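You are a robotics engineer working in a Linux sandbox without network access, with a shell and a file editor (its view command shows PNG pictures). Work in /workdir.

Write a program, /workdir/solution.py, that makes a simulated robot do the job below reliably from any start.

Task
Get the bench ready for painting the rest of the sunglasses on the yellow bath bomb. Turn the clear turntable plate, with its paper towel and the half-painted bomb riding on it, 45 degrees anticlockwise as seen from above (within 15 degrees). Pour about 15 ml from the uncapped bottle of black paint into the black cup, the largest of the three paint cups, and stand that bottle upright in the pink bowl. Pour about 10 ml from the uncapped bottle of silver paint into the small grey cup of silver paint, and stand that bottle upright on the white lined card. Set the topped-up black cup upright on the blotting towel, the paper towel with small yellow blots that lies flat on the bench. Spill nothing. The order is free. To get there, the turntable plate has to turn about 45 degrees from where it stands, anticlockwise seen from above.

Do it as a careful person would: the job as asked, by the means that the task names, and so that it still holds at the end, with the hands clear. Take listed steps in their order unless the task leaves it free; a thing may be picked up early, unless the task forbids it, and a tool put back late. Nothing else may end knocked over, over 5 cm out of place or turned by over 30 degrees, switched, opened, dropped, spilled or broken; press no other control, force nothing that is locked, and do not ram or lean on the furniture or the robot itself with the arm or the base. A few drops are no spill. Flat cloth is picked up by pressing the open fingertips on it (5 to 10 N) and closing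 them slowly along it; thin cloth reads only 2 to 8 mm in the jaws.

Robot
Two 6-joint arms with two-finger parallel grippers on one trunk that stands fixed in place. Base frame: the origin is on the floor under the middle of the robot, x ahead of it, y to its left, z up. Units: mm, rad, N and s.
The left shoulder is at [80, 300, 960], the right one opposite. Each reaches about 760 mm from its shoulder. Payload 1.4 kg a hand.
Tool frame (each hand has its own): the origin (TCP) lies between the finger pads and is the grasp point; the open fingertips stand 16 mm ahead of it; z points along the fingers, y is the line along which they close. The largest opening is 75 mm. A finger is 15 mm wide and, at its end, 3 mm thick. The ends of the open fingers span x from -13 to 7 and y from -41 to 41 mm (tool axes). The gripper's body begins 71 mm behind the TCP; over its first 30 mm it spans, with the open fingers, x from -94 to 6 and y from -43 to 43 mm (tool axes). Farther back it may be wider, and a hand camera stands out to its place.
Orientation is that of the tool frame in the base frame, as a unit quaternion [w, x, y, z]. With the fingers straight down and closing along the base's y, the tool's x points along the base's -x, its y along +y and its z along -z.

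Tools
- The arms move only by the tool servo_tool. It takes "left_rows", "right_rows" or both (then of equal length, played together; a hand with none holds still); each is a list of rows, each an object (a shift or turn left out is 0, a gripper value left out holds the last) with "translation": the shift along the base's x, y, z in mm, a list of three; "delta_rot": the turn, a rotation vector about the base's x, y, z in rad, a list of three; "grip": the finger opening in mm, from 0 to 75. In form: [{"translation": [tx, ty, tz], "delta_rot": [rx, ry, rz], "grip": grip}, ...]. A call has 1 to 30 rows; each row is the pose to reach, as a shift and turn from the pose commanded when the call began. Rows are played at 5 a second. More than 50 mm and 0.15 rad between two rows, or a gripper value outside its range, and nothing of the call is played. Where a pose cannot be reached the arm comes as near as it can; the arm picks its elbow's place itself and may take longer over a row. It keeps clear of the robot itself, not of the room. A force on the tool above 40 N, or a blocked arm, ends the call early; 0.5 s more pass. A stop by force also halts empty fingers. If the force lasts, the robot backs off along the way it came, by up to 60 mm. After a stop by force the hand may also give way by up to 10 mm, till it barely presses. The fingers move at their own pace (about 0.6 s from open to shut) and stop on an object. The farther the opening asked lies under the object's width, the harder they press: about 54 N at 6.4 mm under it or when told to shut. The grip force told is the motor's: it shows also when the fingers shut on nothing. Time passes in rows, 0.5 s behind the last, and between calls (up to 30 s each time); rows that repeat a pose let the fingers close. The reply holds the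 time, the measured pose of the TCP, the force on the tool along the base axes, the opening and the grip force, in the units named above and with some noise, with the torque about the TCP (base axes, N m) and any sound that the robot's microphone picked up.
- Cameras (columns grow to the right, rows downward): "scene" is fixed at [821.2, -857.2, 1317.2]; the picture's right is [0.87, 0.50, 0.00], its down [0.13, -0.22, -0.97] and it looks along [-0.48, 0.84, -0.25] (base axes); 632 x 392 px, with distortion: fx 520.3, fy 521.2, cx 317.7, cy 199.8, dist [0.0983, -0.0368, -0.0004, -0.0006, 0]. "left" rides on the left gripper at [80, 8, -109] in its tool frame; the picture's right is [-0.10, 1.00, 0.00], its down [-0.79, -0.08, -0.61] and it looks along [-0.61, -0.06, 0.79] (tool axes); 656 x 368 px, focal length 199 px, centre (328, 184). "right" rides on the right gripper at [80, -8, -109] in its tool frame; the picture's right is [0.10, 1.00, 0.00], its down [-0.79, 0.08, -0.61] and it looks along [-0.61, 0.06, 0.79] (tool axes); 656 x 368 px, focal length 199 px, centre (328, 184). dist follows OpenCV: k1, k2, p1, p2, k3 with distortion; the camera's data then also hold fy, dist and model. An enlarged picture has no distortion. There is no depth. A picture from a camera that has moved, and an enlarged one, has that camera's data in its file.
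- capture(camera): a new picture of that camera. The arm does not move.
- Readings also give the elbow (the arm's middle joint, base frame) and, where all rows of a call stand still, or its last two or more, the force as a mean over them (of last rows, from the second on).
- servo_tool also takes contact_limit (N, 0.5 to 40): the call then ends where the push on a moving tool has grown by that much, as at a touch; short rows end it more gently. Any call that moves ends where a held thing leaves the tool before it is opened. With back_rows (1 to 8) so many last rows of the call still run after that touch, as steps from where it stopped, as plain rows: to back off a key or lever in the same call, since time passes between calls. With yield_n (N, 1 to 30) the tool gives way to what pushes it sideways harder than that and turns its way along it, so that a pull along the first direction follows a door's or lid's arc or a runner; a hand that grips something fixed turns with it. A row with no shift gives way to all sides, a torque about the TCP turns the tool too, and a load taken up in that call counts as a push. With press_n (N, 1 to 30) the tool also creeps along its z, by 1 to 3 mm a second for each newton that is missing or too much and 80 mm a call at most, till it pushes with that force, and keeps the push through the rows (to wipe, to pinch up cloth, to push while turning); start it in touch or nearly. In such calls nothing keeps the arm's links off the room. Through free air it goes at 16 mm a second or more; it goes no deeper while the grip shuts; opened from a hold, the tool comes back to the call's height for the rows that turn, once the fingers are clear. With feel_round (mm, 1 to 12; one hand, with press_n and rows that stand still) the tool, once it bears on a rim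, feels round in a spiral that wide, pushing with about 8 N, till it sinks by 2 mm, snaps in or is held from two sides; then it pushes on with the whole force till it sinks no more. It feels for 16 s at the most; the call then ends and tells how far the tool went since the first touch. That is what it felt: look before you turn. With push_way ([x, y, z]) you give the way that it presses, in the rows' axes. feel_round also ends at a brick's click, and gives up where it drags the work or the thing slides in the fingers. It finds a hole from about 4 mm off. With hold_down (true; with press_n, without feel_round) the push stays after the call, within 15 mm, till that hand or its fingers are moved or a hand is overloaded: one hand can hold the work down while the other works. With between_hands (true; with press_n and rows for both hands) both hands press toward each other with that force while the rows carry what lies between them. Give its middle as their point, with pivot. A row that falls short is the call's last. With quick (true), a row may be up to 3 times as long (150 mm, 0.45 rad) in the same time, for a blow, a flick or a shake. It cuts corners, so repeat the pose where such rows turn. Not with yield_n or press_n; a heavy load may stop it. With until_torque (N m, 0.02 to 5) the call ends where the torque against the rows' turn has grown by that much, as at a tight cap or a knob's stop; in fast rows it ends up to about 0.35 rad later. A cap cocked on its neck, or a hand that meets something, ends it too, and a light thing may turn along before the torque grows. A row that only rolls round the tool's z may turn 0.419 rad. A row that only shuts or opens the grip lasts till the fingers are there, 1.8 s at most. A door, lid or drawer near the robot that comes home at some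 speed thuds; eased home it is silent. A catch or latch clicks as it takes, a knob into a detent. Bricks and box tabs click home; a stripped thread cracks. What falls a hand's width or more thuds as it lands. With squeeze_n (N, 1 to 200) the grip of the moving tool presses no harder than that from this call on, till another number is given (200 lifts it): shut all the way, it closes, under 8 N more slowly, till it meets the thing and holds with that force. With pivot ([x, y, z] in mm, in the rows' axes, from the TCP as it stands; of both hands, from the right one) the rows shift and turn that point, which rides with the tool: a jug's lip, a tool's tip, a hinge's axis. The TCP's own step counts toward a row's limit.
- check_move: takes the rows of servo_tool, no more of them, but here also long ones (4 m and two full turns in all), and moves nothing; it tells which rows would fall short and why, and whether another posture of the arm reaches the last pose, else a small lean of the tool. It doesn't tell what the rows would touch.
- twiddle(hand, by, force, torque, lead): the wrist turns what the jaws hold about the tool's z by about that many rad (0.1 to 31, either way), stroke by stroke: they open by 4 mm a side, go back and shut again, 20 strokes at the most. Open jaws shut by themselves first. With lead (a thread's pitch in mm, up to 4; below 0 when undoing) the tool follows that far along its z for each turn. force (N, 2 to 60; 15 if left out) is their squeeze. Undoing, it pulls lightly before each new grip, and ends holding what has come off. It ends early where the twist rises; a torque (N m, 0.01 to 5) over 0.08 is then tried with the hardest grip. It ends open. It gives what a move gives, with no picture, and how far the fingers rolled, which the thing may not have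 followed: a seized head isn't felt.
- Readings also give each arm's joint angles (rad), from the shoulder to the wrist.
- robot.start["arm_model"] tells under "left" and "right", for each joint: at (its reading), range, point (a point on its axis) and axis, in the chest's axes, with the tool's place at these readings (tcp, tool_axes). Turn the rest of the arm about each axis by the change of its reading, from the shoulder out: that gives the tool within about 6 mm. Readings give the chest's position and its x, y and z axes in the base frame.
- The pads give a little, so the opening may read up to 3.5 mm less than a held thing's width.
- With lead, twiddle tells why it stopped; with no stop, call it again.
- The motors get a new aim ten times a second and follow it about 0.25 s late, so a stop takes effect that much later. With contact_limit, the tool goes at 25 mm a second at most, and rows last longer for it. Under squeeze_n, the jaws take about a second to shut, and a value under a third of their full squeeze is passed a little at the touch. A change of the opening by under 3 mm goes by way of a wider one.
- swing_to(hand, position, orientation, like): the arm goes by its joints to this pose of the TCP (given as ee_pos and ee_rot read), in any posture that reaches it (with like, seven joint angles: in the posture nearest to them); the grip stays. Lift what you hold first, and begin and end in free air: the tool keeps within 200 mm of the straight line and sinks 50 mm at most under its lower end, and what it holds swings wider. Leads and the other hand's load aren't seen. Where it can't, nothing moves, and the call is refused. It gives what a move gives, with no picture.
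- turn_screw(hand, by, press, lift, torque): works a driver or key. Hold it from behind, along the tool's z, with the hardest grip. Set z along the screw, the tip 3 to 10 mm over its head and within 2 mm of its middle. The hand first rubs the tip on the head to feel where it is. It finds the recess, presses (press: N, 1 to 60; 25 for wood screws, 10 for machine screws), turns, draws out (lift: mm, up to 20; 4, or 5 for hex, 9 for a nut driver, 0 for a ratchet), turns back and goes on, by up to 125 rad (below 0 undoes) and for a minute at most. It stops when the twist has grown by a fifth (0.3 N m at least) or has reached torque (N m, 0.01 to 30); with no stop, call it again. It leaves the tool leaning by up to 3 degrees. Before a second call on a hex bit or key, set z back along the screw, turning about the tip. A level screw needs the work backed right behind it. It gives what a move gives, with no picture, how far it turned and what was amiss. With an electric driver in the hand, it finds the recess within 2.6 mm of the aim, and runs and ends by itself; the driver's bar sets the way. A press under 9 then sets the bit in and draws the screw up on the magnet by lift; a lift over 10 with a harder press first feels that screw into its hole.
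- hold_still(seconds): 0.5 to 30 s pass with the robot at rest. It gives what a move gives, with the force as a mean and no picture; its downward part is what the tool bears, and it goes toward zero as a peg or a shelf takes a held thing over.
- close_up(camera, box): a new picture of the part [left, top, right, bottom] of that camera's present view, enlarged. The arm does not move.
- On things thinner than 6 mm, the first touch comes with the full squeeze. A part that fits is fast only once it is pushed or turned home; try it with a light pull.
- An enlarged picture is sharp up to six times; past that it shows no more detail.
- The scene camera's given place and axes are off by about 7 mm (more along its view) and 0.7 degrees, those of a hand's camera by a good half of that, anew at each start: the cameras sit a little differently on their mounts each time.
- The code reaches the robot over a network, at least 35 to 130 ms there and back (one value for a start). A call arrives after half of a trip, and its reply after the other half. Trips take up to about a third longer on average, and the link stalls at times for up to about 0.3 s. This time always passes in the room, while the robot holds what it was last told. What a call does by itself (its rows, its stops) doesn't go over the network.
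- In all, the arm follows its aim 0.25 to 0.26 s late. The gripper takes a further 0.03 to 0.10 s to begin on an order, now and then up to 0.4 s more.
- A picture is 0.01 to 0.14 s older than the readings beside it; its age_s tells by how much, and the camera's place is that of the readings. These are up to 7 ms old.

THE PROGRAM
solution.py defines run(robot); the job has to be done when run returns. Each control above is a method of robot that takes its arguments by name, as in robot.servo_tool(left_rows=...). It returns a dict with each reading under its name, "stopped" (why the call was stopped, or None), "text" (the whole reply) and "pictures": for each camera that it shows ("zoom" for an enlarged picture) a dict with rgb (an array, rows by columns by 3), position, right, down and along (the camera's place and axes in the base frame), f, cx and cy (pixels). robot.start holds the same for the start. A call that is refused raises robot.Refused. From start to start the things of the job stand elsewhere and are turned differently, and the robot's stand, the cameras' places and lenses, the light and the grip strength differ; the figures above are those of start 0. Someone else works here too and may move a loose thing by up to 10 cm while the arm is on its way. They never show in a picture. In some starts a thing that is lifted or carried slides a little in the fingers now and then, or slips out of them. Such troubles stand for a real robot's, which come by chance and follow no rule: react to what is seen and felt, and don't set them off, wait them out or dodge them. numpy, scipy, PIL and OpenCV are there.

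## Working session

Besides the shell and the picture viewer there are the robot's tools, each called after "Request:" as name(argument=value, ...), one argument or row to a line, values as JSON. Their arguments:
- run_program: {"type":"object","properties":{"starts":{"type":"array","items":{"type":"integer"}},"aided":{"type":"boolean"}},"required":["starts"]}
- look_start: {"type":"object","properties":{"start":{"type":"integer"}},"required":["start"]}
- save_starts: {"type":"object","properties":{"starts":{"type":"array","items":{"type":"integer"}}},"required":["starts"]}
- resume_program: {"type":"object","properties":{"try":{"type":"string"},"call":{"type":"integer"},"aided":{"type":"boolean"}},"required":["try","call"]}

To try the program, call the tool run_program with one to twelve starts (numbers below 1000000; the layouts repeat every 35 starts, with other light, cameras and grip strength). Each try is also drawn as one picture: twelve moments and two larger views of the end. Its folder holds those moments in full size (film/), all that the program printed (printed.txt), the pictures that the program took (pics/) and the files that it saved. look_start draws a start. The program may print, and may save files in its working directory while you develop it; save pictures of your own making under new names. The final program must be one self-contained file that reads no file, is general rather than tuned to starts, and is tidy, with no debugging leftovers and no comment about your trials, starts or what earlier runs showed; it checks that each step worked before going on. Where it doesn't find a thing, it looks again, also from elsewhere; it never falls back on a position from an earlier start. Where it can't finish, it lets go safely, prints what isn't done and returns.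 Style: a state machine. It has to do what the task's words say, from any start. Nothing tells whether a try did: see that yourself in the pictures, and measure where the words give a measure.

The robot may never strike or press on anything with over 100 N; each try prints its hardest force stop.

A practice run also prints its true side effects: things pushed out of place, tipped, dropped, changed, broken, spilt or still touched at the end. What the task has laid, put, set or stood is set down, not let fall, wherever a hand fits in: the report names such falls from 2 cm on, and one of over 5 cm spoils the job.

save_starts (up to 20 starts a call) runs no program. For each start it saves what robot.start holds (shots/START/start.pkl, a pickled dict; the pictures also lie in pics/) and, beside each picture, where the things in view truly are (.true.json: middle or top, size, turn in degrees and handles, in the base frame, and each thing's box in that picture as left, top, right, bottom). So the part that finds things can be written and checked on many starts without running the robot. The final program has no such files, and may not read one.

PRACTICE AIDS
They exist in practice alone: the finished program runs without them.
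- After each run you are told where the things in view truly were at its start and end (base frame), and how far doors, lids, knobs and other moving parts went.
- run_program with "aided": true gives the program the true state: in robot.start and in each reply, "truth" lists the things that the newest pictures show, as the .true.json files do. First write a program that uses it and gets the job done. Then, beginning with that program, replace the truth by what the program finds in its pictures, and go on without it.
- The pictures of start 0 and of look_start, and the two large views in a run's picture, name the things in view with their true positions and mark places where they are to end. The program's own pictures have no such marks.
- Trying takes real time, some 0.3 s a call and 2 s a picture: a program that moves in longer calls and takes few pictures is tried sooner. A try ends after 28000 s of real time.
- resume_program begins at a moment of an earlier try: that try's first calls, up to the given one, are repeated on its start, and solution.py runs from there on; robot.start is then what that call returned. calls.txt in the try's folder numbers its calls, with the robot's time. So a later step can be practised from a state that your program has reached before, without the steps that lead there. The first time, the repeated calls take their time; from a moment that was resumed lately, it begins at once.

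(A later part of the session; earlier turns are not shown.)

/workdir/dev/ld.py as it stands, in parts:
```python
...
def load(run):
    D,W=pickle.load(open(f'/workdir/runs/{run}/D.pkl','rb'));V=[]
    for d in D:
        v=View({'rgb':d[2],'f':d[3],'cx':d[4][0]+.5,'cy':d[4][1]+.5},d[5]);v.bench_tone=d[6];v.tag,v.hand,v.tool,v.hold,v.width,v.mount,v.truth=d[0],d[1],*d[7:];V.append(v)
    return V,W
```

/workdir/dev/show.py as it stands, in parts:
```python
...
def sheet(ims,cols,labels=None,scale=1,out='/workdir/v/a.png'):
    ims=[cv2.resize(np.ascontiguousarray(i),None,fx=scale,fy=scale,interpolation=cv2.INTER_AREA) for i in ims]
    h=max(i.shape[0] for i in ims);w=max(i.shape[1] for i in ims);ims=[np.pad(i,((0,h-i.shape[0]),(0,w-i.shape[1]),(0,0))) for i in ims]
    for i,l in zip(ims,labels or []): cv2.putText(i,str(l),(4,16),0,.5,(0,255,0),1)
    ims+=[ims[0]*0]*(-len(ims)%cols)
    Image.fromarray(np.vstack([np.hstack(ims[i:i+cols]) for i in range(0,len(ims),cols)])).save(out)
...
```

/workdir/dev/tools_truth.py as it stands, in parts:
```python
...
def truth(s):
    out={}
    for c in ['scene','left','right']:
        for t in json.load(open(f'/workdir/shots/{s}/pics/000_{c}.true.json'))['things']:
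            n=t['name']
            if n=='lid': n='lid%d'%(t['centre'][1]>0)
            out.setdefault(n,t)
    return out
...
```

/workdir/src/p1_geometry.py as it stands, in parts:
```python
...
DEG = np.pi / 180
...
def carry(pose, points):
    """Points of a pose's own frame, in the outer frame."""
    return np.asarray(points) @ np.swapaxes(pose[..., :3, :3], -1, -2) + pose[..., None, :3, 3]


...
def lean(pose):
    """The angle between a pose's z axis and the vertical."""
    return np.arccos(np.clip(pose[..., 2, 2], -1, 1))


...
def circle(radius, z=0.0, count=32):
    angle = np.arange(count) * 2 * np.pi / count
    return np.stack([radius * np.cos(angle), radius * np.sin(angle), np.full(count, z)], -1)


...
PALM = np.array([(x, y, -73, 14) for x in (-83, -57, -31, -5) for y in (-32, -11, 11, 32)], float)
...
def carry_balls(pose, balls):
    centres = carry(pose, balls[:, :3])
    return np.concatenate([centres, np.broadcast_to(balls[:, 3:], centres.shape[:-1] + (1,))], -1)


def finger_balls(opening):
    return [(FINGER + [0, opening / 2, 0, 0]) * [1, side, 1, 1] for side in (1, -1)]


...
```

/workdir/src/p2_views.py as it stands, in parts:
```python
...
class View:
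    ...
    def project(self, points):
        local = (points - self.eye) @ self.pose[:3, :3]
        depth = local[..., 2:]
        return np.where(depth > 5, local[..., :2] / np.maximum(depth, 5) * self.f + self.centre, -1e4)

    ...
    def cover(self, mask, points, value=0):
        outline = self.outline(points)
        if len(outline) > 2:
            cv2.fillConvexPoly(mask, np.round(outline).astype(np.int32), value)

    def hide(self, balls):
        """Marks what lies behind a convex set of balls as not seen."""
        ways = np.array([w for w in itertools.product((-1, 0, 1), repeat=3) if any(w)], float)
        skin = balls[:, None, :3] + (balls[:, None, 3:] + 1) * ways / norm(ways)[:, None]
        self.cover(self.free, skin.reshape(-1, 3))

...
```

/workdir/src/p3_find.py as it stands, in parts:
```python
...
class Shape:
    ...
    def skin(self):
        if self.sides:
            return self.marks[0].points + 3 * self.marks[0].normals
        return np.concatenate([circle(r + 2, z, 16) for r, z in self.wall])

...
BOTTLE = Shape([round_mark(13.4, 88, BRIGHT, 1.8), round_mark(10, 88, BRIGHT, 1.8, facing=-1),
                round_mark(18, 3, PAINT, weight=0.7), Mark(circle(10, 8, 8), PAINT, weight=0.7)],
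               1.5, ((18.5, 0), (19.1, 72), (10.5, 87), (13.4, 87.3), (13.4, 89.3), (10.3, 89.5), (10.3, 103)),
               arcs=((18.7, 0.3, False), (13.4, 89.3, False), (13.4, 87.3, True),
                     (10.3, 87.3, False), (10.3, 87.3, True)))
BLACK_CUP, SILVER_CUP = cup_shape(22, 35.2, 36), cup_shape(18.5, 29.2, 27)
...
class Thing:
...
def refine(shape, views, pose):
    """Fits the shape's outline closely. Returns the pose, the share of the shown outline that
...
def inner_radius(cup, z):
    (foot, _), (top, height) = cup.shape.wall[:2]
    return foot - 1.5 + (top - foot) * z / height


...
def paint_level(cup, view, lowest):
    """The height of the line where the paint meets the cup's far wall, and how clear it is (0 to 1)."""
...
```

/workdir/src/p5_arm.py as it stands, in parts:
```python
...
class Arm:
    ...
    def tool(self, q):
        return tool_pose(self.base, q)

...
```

```bash
cd /workdir && cat src/p6_eyes.py dev/ex4.py dev/rec.py
```

```text
# ---------------------------------------------------------------- keeping track of the bench

SURVEY = np.array([[0.0, 0.05, -0.35, -0.1, 0.0, 0.0], [0.45, 0.42, -0.6, -0.1, -0.6, 1.7],
                   [-0.2, 0.5, -0.7, -0.1, -0.6, 2.0], [0.0, 0.75, -1.05, -0.4, -0.1, 1.2],
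                   [-0.5, 0.2, -0.45, -0.1, 0.0, 0.3], [0.5, 0.45, -0.8, -0.1, 0.0, -0.5],
                   [0.2, 0.5, -0.7, -0.1, 0.6, -2.0], [-0.45, 0.42, -0.6, -0.1, 0.6, -1.7]])
SEARCHED = ((300, -780), (900, 680))
SOUGHT = [("turntable", TURNTABLE), ("blotting towel", BLOTTER), ("pink bowl", BOWL), ("card", CARD),
          ("black cup", BLACK_CUP), ("silver cup", SILVER_CUP), ("black bottle", BOTTLE), ("silver bottle", BOTTLE)]


class Bench:
    """The robot's two arms, its cameras, and what these have shown of the bench."""

    def __init__(self, robot):
        self.robot = robot
        self.arms = [Arm(robot, hand) for hand in HANDS]
        self.things = {}
        self.map = self.scene_pose = self.planner = None

    def other(self, arm):
        return self.arms[1 - self.arms.index(arm)]

    def picture(self, camera):
        return self.robot.capture(camera=camera)["pictures"][camera]

    def enlarged(self, camera, box):
        return self.robot.close_up(camera=camera, box=box)["pictures"]["zoom"]

    def survey(self):
        """Maps the bench top and calibrates the arms. Returns the views taken."""
        arms = self.arms
        follow_together(arms, [arm.solve(straight(arm.pose, shift(0, 0, max(1030 - arm.pose[2, 3], 0)) @ arm.pose))
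                               for arm in arms])
        shots, close_ups, readings = [[], []], [[], []], {}
        for k, posture in enumerate(SURVEY):
            follow_together(arms, [joint_line(arm.joints, posture) for arm in arms])
            views = [View(self.picture(camera)) for camera in [*HANDS] + ["scene"] * (k == 0)]
            readings.update((view, [arm.read_joints for arm in arms]) for view in views)
            for arm, view, taken, enlarged in zip(arms, views, shots, close_ups):
                taken.append((arm.read_joints, view))
                if k in (1, 2, 6):
                    enlarged.append(View(self.enlarged(arm.hand, FINGERTIP_BOX)))
        views = list(readings)
        register(views)
        self.rms = calibrate(arms, [fingertips_in_camera(v, arm.width) for v, arm in zip(close_ups, arms)], shots, views)
        self.scene_pose = views[2].pose
        views = [view for view in views if view.located]
        for view in views:
            for arm, q in zip(arms, readings[view]):
                for part in arm_parts(arm.base, q + arm.offset, arm.width, arm.mount):
                    view.hide(part)
        self.map = BenchMap(views)
        return views

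    def find_things(self, views):
        found = []
        for name, shape in SOUGHT + [("lid", LID), ("other lid", LID)]:
            high = SEARCHED[1] if shape.sides and shape is not CARD else (690, SEARCHED[1][1])
            pose, fit = search(shape, views, SEARCHED[0], high, found)
            print(name, pose[:2, 3].round(), round(float(fit), 2))
            found.append(Thing(name, shape, refine(shape, views, pose)[0]))
        self.things = {thing.name: thing for thing in found}
        black, silver = self.things["black bottle"], self.things["silver bottle"]
        if paint_darkness(black, views) < paint_darkness(silver, views):
            black.pose, silver.pose = silver.pose, black.pose
        self.planner = Planner(found, find_clutter(views, found))

    def hide_arms(self, view, loads=True):
        for arm in self.arms:
            for part in arm.parts():
                view.hide(part)
            if arm.load and loads:
                view.cover(view.free, carry(arm.pose @ arm.hold, arm.load.shape.skin()))

    def view(self, arm):
        """A picture from the arm's camera. Placed on the map, it also corrects the arm's pose."""
        view = View(self.picture(arm.hand), arm.pose @ arm.mount)
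        self.hide_arms(view)
        self.map.locate(view)
        if view.located:
            arm.saw_from(view.pose)
        return view

    def close_up(self, arm, view, points):
        """An enlarged picture of the points, from where the arm has just taken the view."""
        pixels = view.project(points)
        low, high = pixels.min(0), pixels.max(0)
        size = np.clip(1.1 * ((high - low) / view.size).max(), 1 / 6, 1) * view.size
        corner = np.clip((low + high - size) / 2, 0, view.size - size)
        close = View(self.enlarged(arm.hand, np.r_[corner, corner + size].round().astype(int).tolist()), view.pose)
        close.bench_tone = view.bench_tone
        self.hide_arms(close, loads=False)
        return close

    def go(self, arm, posture, speed=FAST):
        arm.follow(self.planner.route(arm, posture, self.other(arm)), speed)


def T(name):
    t=ROBOT.truth[name];return {k:t[k] for k in t if k not in('name','box','size')}
def run(robot):
    np.set_printoptions(precision=1,suppress=True,linewidth=200)
    B=Bench(robot);B.find_things(B.survey());P=B.planner;W=B.things;print('rms',B.rms)
    follow_together(B.arms,[joint_line(a.joints,PARKED) for a in B.arms])
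    D=[]
    def see(a,tag,pts=None):
        v=B.view(a);print(tag,a.hand,v.located,step_between(v.expected,v.pose)/[1,1,1,DEG,DEG,DEG])
        D.append((tag,a.hand,v.rgb,v.f,v.centre,v.pose,v.bench_tone,arm.pose,arm.hold,arm.width,arm.mount,dict(ROBOT.truth)))
        if pts is not None:
            z=B.close_up(a,v,pts);D.append((tag+'z',a.hand,z.rgb,z.f,z.centre,z.pose,v.bench_tone,arm.pose,arm.hold,arm.width,arm.mount,dict(ROBOT.truth)))
        return v
    try:
      for b,c,d,z in (('black bottle','black cup','pink bowl',7),('silver bottle','silver cup','card',2)):
        tn=b.replace(' ',' paint ');b,c,d=W[b],W[c],W[d];G=HANDLING[BOTTLE].grips;best=[]
        for a in B.arms:
            c1,p1=P.stands(a,b,[b.place],G);c3,p3=P.stands(a,b,[d.place+[0,0,z]],G);c2,hs=P.pours(a,b,c,G);k=(c1+c2+c3).argmin()
            best.append(((c1+c2+c3)[k],a,G[k],p1[k],hs[k],p3[k]))
        _,arm,g,p1,hs,p3=min(best,key=lambda x:x[0]);ob=B.other(arm)
        print(arm.hand,round(np.arctan2(-g[2,2],g[0,2])/DEG),g[2,3],hs/DEG)
        arm.opening=66
        B.go(arm,arm.solve(shift(0,0,95)@p1@g));v=see(arm,'hover')
        print('refine',refine(BOTTLE,[v],b.pose)[0][:2,3]-b.place[:2],refine(BOTTLE,[v],b.pose)[1:])
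        arm.move(p1@g);arm.settle(p1@g);see(arm,'at')
        arm.grip(0,squeeze_n=45);print('width',arm.width,arm.reply[arm.hand+'_gripper_force'])
        arm.load,arm.hold=b,np.linalg.inv(g);see(arm,'closed',carry(arm.pose@arm.hold,BOTTLE.skin()));print(T(tn))
        tool=lambda t:pouring_pose(c,*hs,np.asarray(t)*DEG)@g
        B.go(arm,arm.solve(tool(0)),140);see(arm,'over',carry(arm.pose@arm.hold,BOTTLE.skin()));print(T(tn),carry(arm.pose@arm.hold,[[0,0,51.5]]))
        ts=tool(np.array([0,20,40,60,75,90]));sw=np.concatenate([arm.balls(arm.solve(ts),38),carry_balls(ts@arm.hold,BOTTLE.balls)],1)
        L=P.lookouts(ob,carry(c.pose,circle(c.shape.radius*.6,c.shape.height*.7,8)),sw,sw[-2]);print('lookouts',len(L))
        B.go(ob,L[0]);pts=np.r_[carry(c.pose,c.shape.skin()),carry(c.pose,circle(20,c.shape.height+45))]
        see(ob,'t0',pts);last=0
        for t in (60,68,72,74,76,78,80,82,84)[:9 if z>5 else 8]:
            arm.follow(arm.solve(tool(np.linspace(last,t,20))),90 if t==60 else 30,keep_lead=last>0);last=t
            if t==60: see(arm,'own60');arm.settle(tool(60))
            r=robot.hold_still(seconds=2)
            see(ob,f't{t}',pts);print('  tilt %.1f'%(lean(arm.pose@arm.hold)/DEG),T(tn),carry(arm.pose@arm.hold,[[0,0,51.5]]),r['clock'],[l for l in r['text'].split('\n') if 'ound' in l])
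        robot.hold_still(seconds=8);see(ob,'late',pts);see(arm,'ownlate')
        arm.follow(arm.solve(tool(np.linspace(last,0,40))),90);see(ob,'back',np.r_[pts,carry(arm.pose@arm.hold,BOTTLE.skin())]);see(arm,'ownback',carry(arm.pose@arm.hold,BOTTLE.skin()))
        B.go(ob,PARKED)
        B.go(arm,arm.solve(shift(0,0,70)@p3@g),140);see(arm,'above',carry(arm.pose@arm.hold,BOTTLE.skin()))
        arm.move(shift(0,0,8)@p3@g);arm.settle(shift(0,0,6)@p3@g)
        for k in range(6):
            arm.send([shift(0,0,-2)@arm.aim]*3);print('down',(arm.pose@arm.hold)[2,3].round(1),(arm.aim[2,3]-arm.read_pose[2,3]).round(1),arm.reply[arm.hand+'_wrist_force'])
        see(arm,'down');print(T(tn))
        arm.grip(62);arm.load=None;arm.move(shift(0,0,95)@arm.pose);see(arm,'left');print(T(tn))
        B.go(arm,PARKED)
    finally:
        import pickle;pickle.dump((D,{n:t.pose for n,t in W.items()}),open('D.pkl','wb'))

# ---- dev recorder
import pickle as _pk, traceback as _tb, time as _tm
_run = run
class _Rec:
    def __init__(s, robot):
        s._r = robot; s.start = robot.start; s.Refused = robot.Refused; s.log = [('start', {}, s._slim(robot.start))]
    def _slim(s, r):
        r = dict(r); r['pictures'] = {c: {k: v for k, v in p.items() if k != 'rgb'} for c, p in r.get('pictures', {}).items()}
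        return r
    def __getattr__(s, name):
        f = getattr(s._r, name)
        def call(**kw):
            r = f(**kw); s.log.append((name, kw, s._slim(r)))
            if 'truth' in r and r['truth']: s.truth = {**s.__dict__.get('truth', {}), **{t['name']: t for t in r['truth']}}
            return r
        return call
def run(robot):
    global ROBOT
    ROBOT = r = _Rec(robot); t = _tm.time()
    try: _run(r)
    except Exception: _tb.print_exc(); print(_tb.format_exc()[-1500:])
    finally:
        _pk.dump(r.log, open('log.pkl', 'wb')); print('real s', round(_tm.time() - t), 'cpu', round(_tm.process_time()))
```

```bash
cd /workdir && cat dev/ex5.py dev/ld.py dev/show.py dev/u2.py dev/pl1.py dev/pl4.py dev/replay.py dev/tools_truth.py; python3 -c "
import json
for t in json.load(open('shots/0/pics/000_scene.true.json')) if True else []: print(t)
" 2>&1 | cut -c1-260 | head -60
```

```text
def T(name):
    t=ROBOT.truth[name];return {k:t[k] for k in t if k not in('name','box','size')}
def run(robot):
    np.set_printoptions(precision=1,suppress=True,linewidth=200)
    B=Bench(robot);B.find_things(B.survey());P=B.planner;W=B.things
    follow_together(B.arms,[joint_line(a.joints,PARKED) for a in B.arms])
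    D=[]
    def keep(tag,a,z): D.append((tag,a.hand,z.rgb,z.f,z.centre,z.pose,z.bench_tone,arm.pose,arm.hold,arm.width,arm.mount,dict(ROBOT.truth)));return z
    y=W['turntable'].place[1]
    mode=0 if y<0 else 1 if y<45 else 2
    try:
        b,c,d,z=(('black bottle','black cup','pink bowl',7),('silver bottle','silver cup','card',2))[mode==1]
        tn=b.replace(' ',' paint ');b,c,d=W[b],W[c],W[d];G=side_grips([26,30,36],[60]);best=[]
        for a in B.arms:
            c1,p1=P.stands(a,b,[b.place],G);c2,hs=P.pours(a,b,c,G);k=(c1+c2).argmin()
            best.append(((c1+c2)[k],a,G[k],p1[k],hs[k]))
        _,arm,g,p1,hs=min(best,key=lambda x:x[0]);ob=B.other(arm)
        print(mode,arm.hand,round(np.arctan2(-g[2,2],g[0,2])/DEG),g[2,3],hs/DEG)
        arm.opening=66
        B.go(arm,arm.solve(p1@HANDLING[BOTTLE].way_in[0]@g));keep('hover',arm,B.view(arm))
        arm.move(p1@g);B.view(arm);arm.settle(p1@g)
        arm.grip(0,squeeze_n=45);arm.load,arm.hold=b,np.linalg.inv(g);P.things.remove(b)
        tool=lambda t:pouring_pose(c,*hs,np.asarray(t)*DEG)@g
        B.go(arm,arm.solve(tool(0)),140)
        ts=tool(np.array([0,20,40,60,80,88]));sw=np.concatenate([arm.balls(arm.solve(ts),38),carry_balls(ts@arm.hold,BOTTLE.balls)],1)
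        L=P.lookouts(ob,c,sw,sw[-2:].reshape(-1,4));print('lookouts',len(L))
        B.go(ob,L[0]);pts=carry(c.pose,c.shape.skin());ov=B.view(ob);z=keep('t0z',ob,B.close_up(ob,ov,pts));c2=Thing('',c.shape,refine(c.shape,[z],c.pose)[0]);l0=paint_level(c2,z,4)[0];last=0
        def meas(tag):
            z=keep(tag,ob,B.close_up(ob,ov,pts));l,e=paint_level(c2,z,l0-1);print(tag,'clock',arm.reply['clock'],'tilt %.2f true %s level %.1f clear %.2f ml %.1f'%(lean(arm.pose@arm.hold)/DEG,T(tn)['tilt'],l,e,millilitres(c,l)-millilitres(c,l0)))
        def wait(s): arm.reply=robot.hold_still(seconds=s)
        def own(tag): v=B.view(arm);keep(tag,arm,B.close_up(arm,v,pts))
        seq={0:[70,'o',80,3,81,3,81.7,3,82.4,3,83.1,3,83.8,3,3,6,'o',84.5,3,85.2,3,86,3,87,3,6,'o',88,3,6],
             1:[70,'o',80,3,81,3,82,3,83,3,84,1,1,2,3,6,'o',60,3,84,5,60,85,2,5,'o',60,86,1,1,2,5,'o',87,5],
             2:[70,'o',86,.5,.5,.5,1,1,2,3,6,'o',60,2,86.5,2,5,60,87.5,2,5,'o',60,2]}[mode]
        for t in seq:
            if t=='o': own('own');arm.settle(tool(last)) if last==70 else None
            elif t>30: arm.follow(arm.solve(tool(np.linspace(last,t,30))),70 if abs(t-last)>8 else 30,keep_lead=last>0);last=t;print('->',t,arm.reply['clock'])
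            else: wait(t);meas(f't{last}z')
        arm.follow(arm.solve(tool(np.linspace(last,0,40))),90);meas('backz');keep('ownbackz',arm,B.close_up(arm,B.view(arm),carry(arm.pose@arm.hold,BOTTLE.skin())))
    finally:
        import pickle;pickle.dump((D,{n:t.pose for n,t in W.items()}),open('D.pkl','wb'))
import sys,time,pickle,glob
sys.path[:0]=['/workdir/dev']
exec(''.join(open(f).read() for f in sorted(glob.glob('/workdir/src/p[1-9]*.py'))))
from show import sheet
np.set_printoptions(precision=1,suppress=True,linewidth=200)
def load(run):
    D,W=pickle.load(open(f'/workdir/runs/{run}/D.pkl','rb'));V=[]
    for d in D:
        v=View({'rgb':d[2],'f':d[3],'cx':d[4][0]+.5,'cy':d[4][1]+.5},d[5]);v.bench_tone=d[6];v.tag,v.hand,v.tool,v.hold,v.width,v.mount,v.truth=d[0],d[1],*d[7:];V.append(v)
    return V,W
import pickle,sys,numpy as np,cv2
from PIL import Image
def sheet(ims,cols,labels=None,scale=1,out='/workdir/v/a.png'):
    ims=[cv2.resize(np.ascontiguousarray(i),None,fx=scale,fy=scale,interpolation=cv2.INTER_AREA) for i in ims]
    h=max(i.shape[0] for i in ims);w=max(i.shape[1] for i in ims);ims=[np.pad(i,((0,h-i.shape[0]),(0,w-i.shape[1]),(0,0))) for i in ims]
    for i,l in zip(ims,labels or []): cv2.putText(i,str(l),(4,16),0,.5,(0,255,0),1)
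    ims+=[ims[0]*0]*(-len(ims)%cols)
    Image.fromarray(np.vstack([np.hstack(ims[i:i+cols]) for i in range(0,len(ims),cols)])).save(out)
if __name__=='__main__':
    D,W=pickle.load(open(f'/workdir/runs/{sys.argv[1]}/D.pkl','rb'))
    S=[d for d in D if d[0] in sys.argv[2].split(',')];sheet([d[2] for d in S],int(sys.argv[3]),[d[0] for d in S],float(sys.argv[4]))
exec(open('/workdir/dev/ld.py').read())
ims=[]
for run,n,sh in (('007_start2','black cup',BLACK_CUP),('007_start18','silver cup',SILVER_CUP),('007_start17','black cup',BLACK_CUP)):
    V,W=load(run);cup=Thing('',sh,refine(sh,[V[1]],W[n])[0]);r=V[1];l0=paint_level(cup,r,4)[0]
    m=np.zeros(r.free.shape,np.uint8);r.cover(m,carry(cup.pose,np.r_[circle(sh.radius+4,sh.height),circle(sh.radius+5,0)]),1);m2=m*0+1
    d=cup.place-r.eye;d[2]=0;d/=norm(d);r.cover(m2,carry(cup.pose,np.r_[circle(sh.radius+9,sh.height)+14*d,circle(sh.radius+9,sh.height)+60*d]),0);m*=m2
    w=np.eye(2,3,dtype='f4');o=[]
    for v in [v for v in V if v.tag[0] in 'tb']:
        _,w=cv2.findTransformECC(v.tones[...,0].copy(),r.tones[...,0].copy(),w,cv2.MOTION_TRANSLATION,(3,100,1e-5),m,5)
        v.centre=v.centre-w[:,2];l,e=paint_level(cup,v,l0-1);o.append('%s %.1f(%.1f)'%(v.tag,millilitres(cup,l)-millilitres(cup,l0),e))
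    print(run,'l0',l0,'l',l,'drift px',w[:,2],' '.join(o))
    own=[v for v in V if v.tag=='own'];ims+=[own[0].rgb,own[-1].rgb,V[-1].rgb]
    v=V[-1];h,f=fit_in_hand(BOTTLE,v,v.tool,v.hold);z=np.arange(20,50,.1);b=v.tool@h;d=b[:3,3]-v.eye;d[2]=0;d/=norm(d);t=np.cross(d,UP)
    for s in (-17,-16,-8,0,8,16,17):
        g=v.at_points(v.tones,(carry(b,z[:,None]*UP)+s*t)[None])[0,:,0];print('%.1f'%z[ndimage.gaussian_filter1d(g,3,order=1).argmax()],end=' ')
    print()
    L=pickle.load(open(f'/workdir/runs/{run}/log.pkl','rb'));print([x[2]['right_ee_pos'] for x in L[48::8] if 'right_ee_pos' in x[2]])
sheet(ims,3,scale=.8)
import sys,time,pickle
sys.path[:0]=['/workdir/dev']
exec(''.join(open('/workdir/src/'+f).read() for f in ('p1_geometry.py','p2_views.py','p3_find.py','p4_plan.py','p5_arm.py')))
from tools_truth import truth
np.set_printoptions(precision=1,suppress=True,linewidth=200)
class R: start=pickle.load(open('/workdir/shots/0/start.pkl','rb'))
SH={'turntable plate':TURNTABLE,'black paint bottle':BOTTLE,'silver paint bottle':BOTTLE,'black paint cup':BLACK_CUP,'silver paint cup':SILVER_CUP,'pink weighing bowl':BOWL,'batch card':CARD,'blotting paper towel':BLOTTER}
def world(s):
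    T=truth(s);W={n:Thing(n,sh,shift(*T[n]['centre'][:2],900)@turn('z',T[n].get('yaw',0)*DEG)) for n,sh in SH.items() if n in T}
    if len(W)<8: return None,None
    pv=W['turntable plate'].place;W['turntable plate'].pose=shift(*pv)@turn('z',32.5*DEG)
    for k,y in enumerate((389,-291)): W[f'lid{k}']=Thing('lid',LID,shift(*(pv+[-272,y,0])))
    c=np.zeros(CLUTTER_GRID.shape+CLUTTER_LEVELS.shape,bool)
    for x,y,r,h in ((-72,-311,45,80),(-132,-416,42,72),(-102,514,60,60),(30,225,40,45)): c[norm(CLUTTER_GRID.xy-pv[:2]-[x,y])<r,:h//6+1]=True
    return W,Planner(list(W.values()),c)
if __name__=='__main__':
  arms=[Arm(R,h) for h in HANDS]
  for s in eval(sys.argv[1]):
    W,P=world(s)
    if W is None: print(s,'incomplete');continue
    for b,c,d,z in (('black paint bottle','black paint cup','pink weighing bowl',7),('silver paint bottle','silver paint cup','batch card',2)):
        t0=time.time();G=HANDLING[BOTTLE].grips;o=[]
        for a in arms:
            c1,_=P.stands(a,W[b],[W[b].place],G);c3,_=P.stands(a,W[b],[W[d].place+[0,0,z]],G);ok=np.isfinite(c1+c3)
            if not ok.any(): o.append('%s: - (%.1f %.1f)'%(a.hand[0],c1.min(),c3.min()));continue
            c2,hs=P.pours(a,W[b],W[c],G[ok]);k=(c1[ok]+c2+c3[ok]).argmin();g=G[ok][k]
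            o.append('%s: %.1f %.1f %.1f th %d h %d %s'%(a.hand[0],c1[ok][k],c2[k],c3[ok][k],round(np.arctan2(-g[2,2],g[0,2])/DEG),g[2,3],wrapped(hs[k])/DEG))
        print(s,b[:6],' | '.join(o),'%.1fs'%(time.time()-t0),flush=True)
from pl1 import *
# whole-job dry run of the planner
class A(Arm):
    q=PARKED;w=75
    joints=property(lambda s:s.q);width=property(lambda s:s.w)
def dry(s,rng=None):
    arms=[A(R,h) for h in HANDS];W,P=world(s);pl=W['turntable plate'];o=[]
    if rng is not None:
        while 1:
            t=W[rng.choice(list(SH)[1:7])];a=rng.uniform(0,6.3);p=t.place+rng.uniform(40,100)*np.array([np.cos(a),np.sin(a),0])
            if p[0]>pl.place[0]-472+t.shape.radius and all(norm(p-u.place)>t.shape.radius+(u.shape.radius if not u.shape.sides else max(u.shape.sides)/2)+15 for u in P.others(t)): break
        t.pose[:3,3]=p;o.append(f'[{t.name} {p[:2]}]')
    def go(a,q):
        ot=arms[1-arms.index(a)];p=P.route(a,q,ot);c=P.route_cost(a,p,coarse(ot.balls(ot.q,75)));a.q=q;o.append('>%.0f'%c)
    r=[P.pushes(a,pl,45*DEG) for a in arms];k=np.argmin([x[0] for x in r]);a=arms[k];o.append('push %.1f'%r[k][0])
    try:
      if np.isfinite(r[k][0]):
        go(a,a.solve(shift(0,0,50)@pushing_pose(pl,-PLATE_RUN_UP,r[k][1])));go(a,PARKED)
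      else: o.append('NOPUSH')
      for b,c,d in (('silver paint bottle','silver paint cup','batch card'),('black paint bottle','black paint cup','pink weighing bowl'),('black paint cup',None,'blotting paper towel')):
        b,d=W[b],W[d];H=HANDLING[b.shape];G=H.grips;best=[];sp,ex=P.free_spots(b,d)
        for a in arms:
            c1,p1=P.stands(a,b,[b.place],G);c3,p3=P.stands(a,b,sp,G,ex);c2,hs=P.pours(a,b,W[c],G) if c and np.isfinite(c1+c3).any() else (0*G[:,0,0],G);k=(c1+c2+c3).argmin()
            best.append(((c1+c2+c3)[k],a,G[k],p1[k],hs[k],p3[k],(c1[k],c2[k],c3[k]),(c1.min(),c2.min(),c3.min())))
        t,a,g,p1,hs,p3,cs,_=min(best,key=lambda x:x[0]);ob=arms[1-arms.index(a)]
        o.append('| %s p%d h%d %s'%(a.hand[0],round(np.arctan2(-g[2,2],g[0,2])/DEG),g[2,3],np.array(cs)))
        if not np.isfinite(t): raise Trouble('no plan %s'%np.array([x[-1] for x in best]).ravel())
        a.opening=H.opening;go(a,a.solve(p1@H.way_in[0]@g));a.q=a.solve(shift(0,0,15)@p1@g);a.load=b;a.hold=np.linalg.inv(g);a.w=H.width;P.things.remove(b)
        if c:
            ts=pouring_pose(W[c],*hs,np.array([0,25,50,70,80,88])*DEG)@g;go(a,a.solve(ts[0]))
            sw=np.concatenate([a.balls(a.solve(ts),38),carry_balls(ts@a.hold,BOTTLE.balls)],1);L=P.lookouts(ob,W[c],sw,sw[-2:].reshape(-1,4))
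            if not len(L): raise Trouble('no lookout')
            e=(ob.tool(L[0])@ob.mount)[:3,3]-W[c].place;o.append('L%d d%d e%d'%(len(L),norm(e),np.arcsin(e[2]/norm(e))/DEG));go(ob,L[0]);go(ob,PARKED)
        else: o.append(str(p3[:2,3]-d.place[:2]))
        go(a,a.solve(shift(0,0,H.lift)@p3@g));a.load=None;b.pose=p3;P.things.append(b);a.w=75;a.q=a.solve(p3@H.way_in[0]@g);go(a,PARKED)
    except Trouble as e: o.append('FAIL '+str(e))
    return ' '.join(o)
for s in eval(sys.argv[1]):
    t0=time.time();print(s,dry(s%35,np.random.default_rng(s) if s>34 else None),round(time.time()-t0),flush=True)
import pickle,glob,numpy as np,os
from PIL import Image
class End(BaseException): pass
class Replay:
    class Refused(Exception): pass
    def __init__(s,d):
        s.d=glob.glob('/workdir/runs/'+d)[0];s.log=pickle.load(open(s.d+'/log.pkl','rb'));s.i=0
        F=sorted((f for f in glob.glob(s.d+'/pics/*.png') if '/000_' not in f),key=lambda f:int(os.path.basename(f).split('_')[0]));I=[i for i,l in enumerate(s.log) if i and l[2]['pictures']]
        assert len(F)==len(I),(len(F),len(I));s.files=dict(zip(I,F));s.start=s.get(0)
        s.truth={}
        for n,k,r in s.log[::-1]:
            for t in r.get('truth') or []: s.truth[t['name']]=t
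    def get(s,i):
        r=dict(s.log[i][2]);r['pictures']={c:{**p,'rgb':np.array(Image.open(s.files[i] if i else f'{s.d}/pics/000_{c}.png').convert('RGB'))} for c,p in r['pictures'].items()}
        return r
    def __getattr__(s,name):
        def call(**kw):
            s.i+=1
            if s.i>=len(s.log) or s.log[s.i][0]!=name or s.log[s.i][1].get('camera')!=kw.get('camera'): raise End(s.i,name)
            return s.get(s.i)
        return call
import json,pickle,glob,sys
import numpy as np
def truth(s):
    out={}
    for c in ['scene','left','right']:
        for t in json.load(open(f'/workdir/shots/{s}/pics/000_{c}.true.json'))['things']:
            n=t['name']
            if n=='lid': n='lid%d'%(t['centre'][1]>0)
            out.setdefault(n,t)
    return out
if __name__=='__main__':
  names=set()
  for s in range(20): names|=set(truth(s))
  for n in sorted(names):
    print(n)
    for s in range(20):
        t=truth(s).get(n)
        if t: print('  ',s,t['centre'],t.get('size'),t.get('yaw'),t.get('handles',''),t.get('corners',''))
time_s
things
```

View /workdir/start0/pics/000_scene.png

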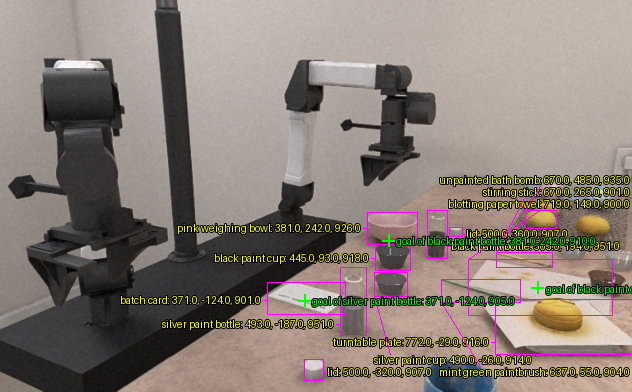

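```bash
cd /workdir && cat > dev/u3.py <<'E'
exec(open('/workdir/dev/ld.py').read())
ims=[];lab=[]
for run,n,sh in (('007_start2','black cup',BLACK_CUP),('007_start18','silver cup',SILVER_CUP),('007_start17','black cup',BLACK_CUP)):
    V,W=load(run)
    for v in [v for v in V if v.tag=='own']:
        cup=Thing('',sh,W[n])
        for part in [carry_balls(v.tool,p) for p in finger_balls(v.width)+[PALM]]: v.hide(part)
        v.cover(v.free,carry(v.tool@v.hold,BOTTLE.skin()))
        p,a,b=refine(sh,[v],cup.pose)
        print(run,lean(v.tool@v.hold)/DEG,paint_level(cup,v,6),(p-cup.pose)[:2,3],a,b,(v.eye-cup.place))
        im=v.rgb.copy();im[v.free<.5]=im[v.free<.5]*[1,.8,.8]
        for q in v.project(carry(cup.pose,np.r_[circle(sh.radius,sh.height-1),circle(inner_radius(cup,10),10)])): cv2.circle(im,tuple(np.round(q).astype(int)),1,(0,255,0),-1)
        ims.append(im);lab.append(run)
sheet(ims[:12],3,lab,scale=.8)
E
OMP_NUM_THREADS=1 python3 dev/u3.py; python3 -c "
import sys;sys.path[:0]=['dev']
from tools_truth import *
for n,t in truth(0).items(): print(n,t['centre'],t['size'],t.get('yaw'))"
```

```text
007_start2 68.9828680071152 (np.float64(30.79999999999991), np.float64(0.01816279914569601)) [0. 0.] 0.0 0.0 [  1.9 116.5 178. ]
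007_start2 83.75898746921126 (np.float64(12.299999999999976), np.float64(0.5827202658037729)) [ 0.2 -0.6] 1.0 0.125 [ -8.4  91.9 180.2]
007_start2 86.6247955520837 (np.float64(16.49999999999996), np.float64(0.7322655665072463)) [ 0.2 -0.6] 1.0 0.08333333333333333 [-10.4  86.3 183.4]
007_start18 68.78144231929159 (np.float64(23.099999999999934), np.float64(0.024931093473643137)) [0. 0.] 0.0 0.0 [-118.   -35.7  169.3]
007_start18 82.97645014961296 (np.float64(10.299999999999983), np.float64(0.5692017003695616)) [0.6 0.7] 1.0 0.08333333333333333 [-101.8  -14.7  179.4]
007_start18 84.13587787574437 (np.float64(11.699999999999978), np.float64(0.6309921564166102)) [0.8 0.5] 1.0 0.08333333333333333 [-100.8  -13.4  181. ]
007_start18 85.38199055028093 (np.float64(14.799999999999965), np.float64(0.635890428085104)) [0.8 0.5] 1.0 0.041666666666666664 [-97.7 -11.8 181.3]
007_start17 69.37926689010608 (np.float64(32.09999999999991), np.float64(0.03898616077214283)) [0. 0.] 0.0 0.0 [-81.8 -91.6 171.6]
007_start17 85.62950322156468 (np.float64(15.299999999999965), np.float64(0.6907992613094992)) [0.4 0.4] 1.0 0.041666666666666664 [-71.  -61.7 176.5]
007_start17 87.02513910313141 (np.float64(16.89999999999996), np.float64(0.6905685739102575)) [0.2 0.6] 1.0 0.08333333333333333 [-71.  -59.3 179.1]Traceback (most recent call last):
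  File "<string>", line 4, in <module>
    for n,t in truth(0).items(): print(n,t['centre'],t['size'],t.get('yaw'))
                                                     ~^^^^^^^^
KeyError: 'size'
```

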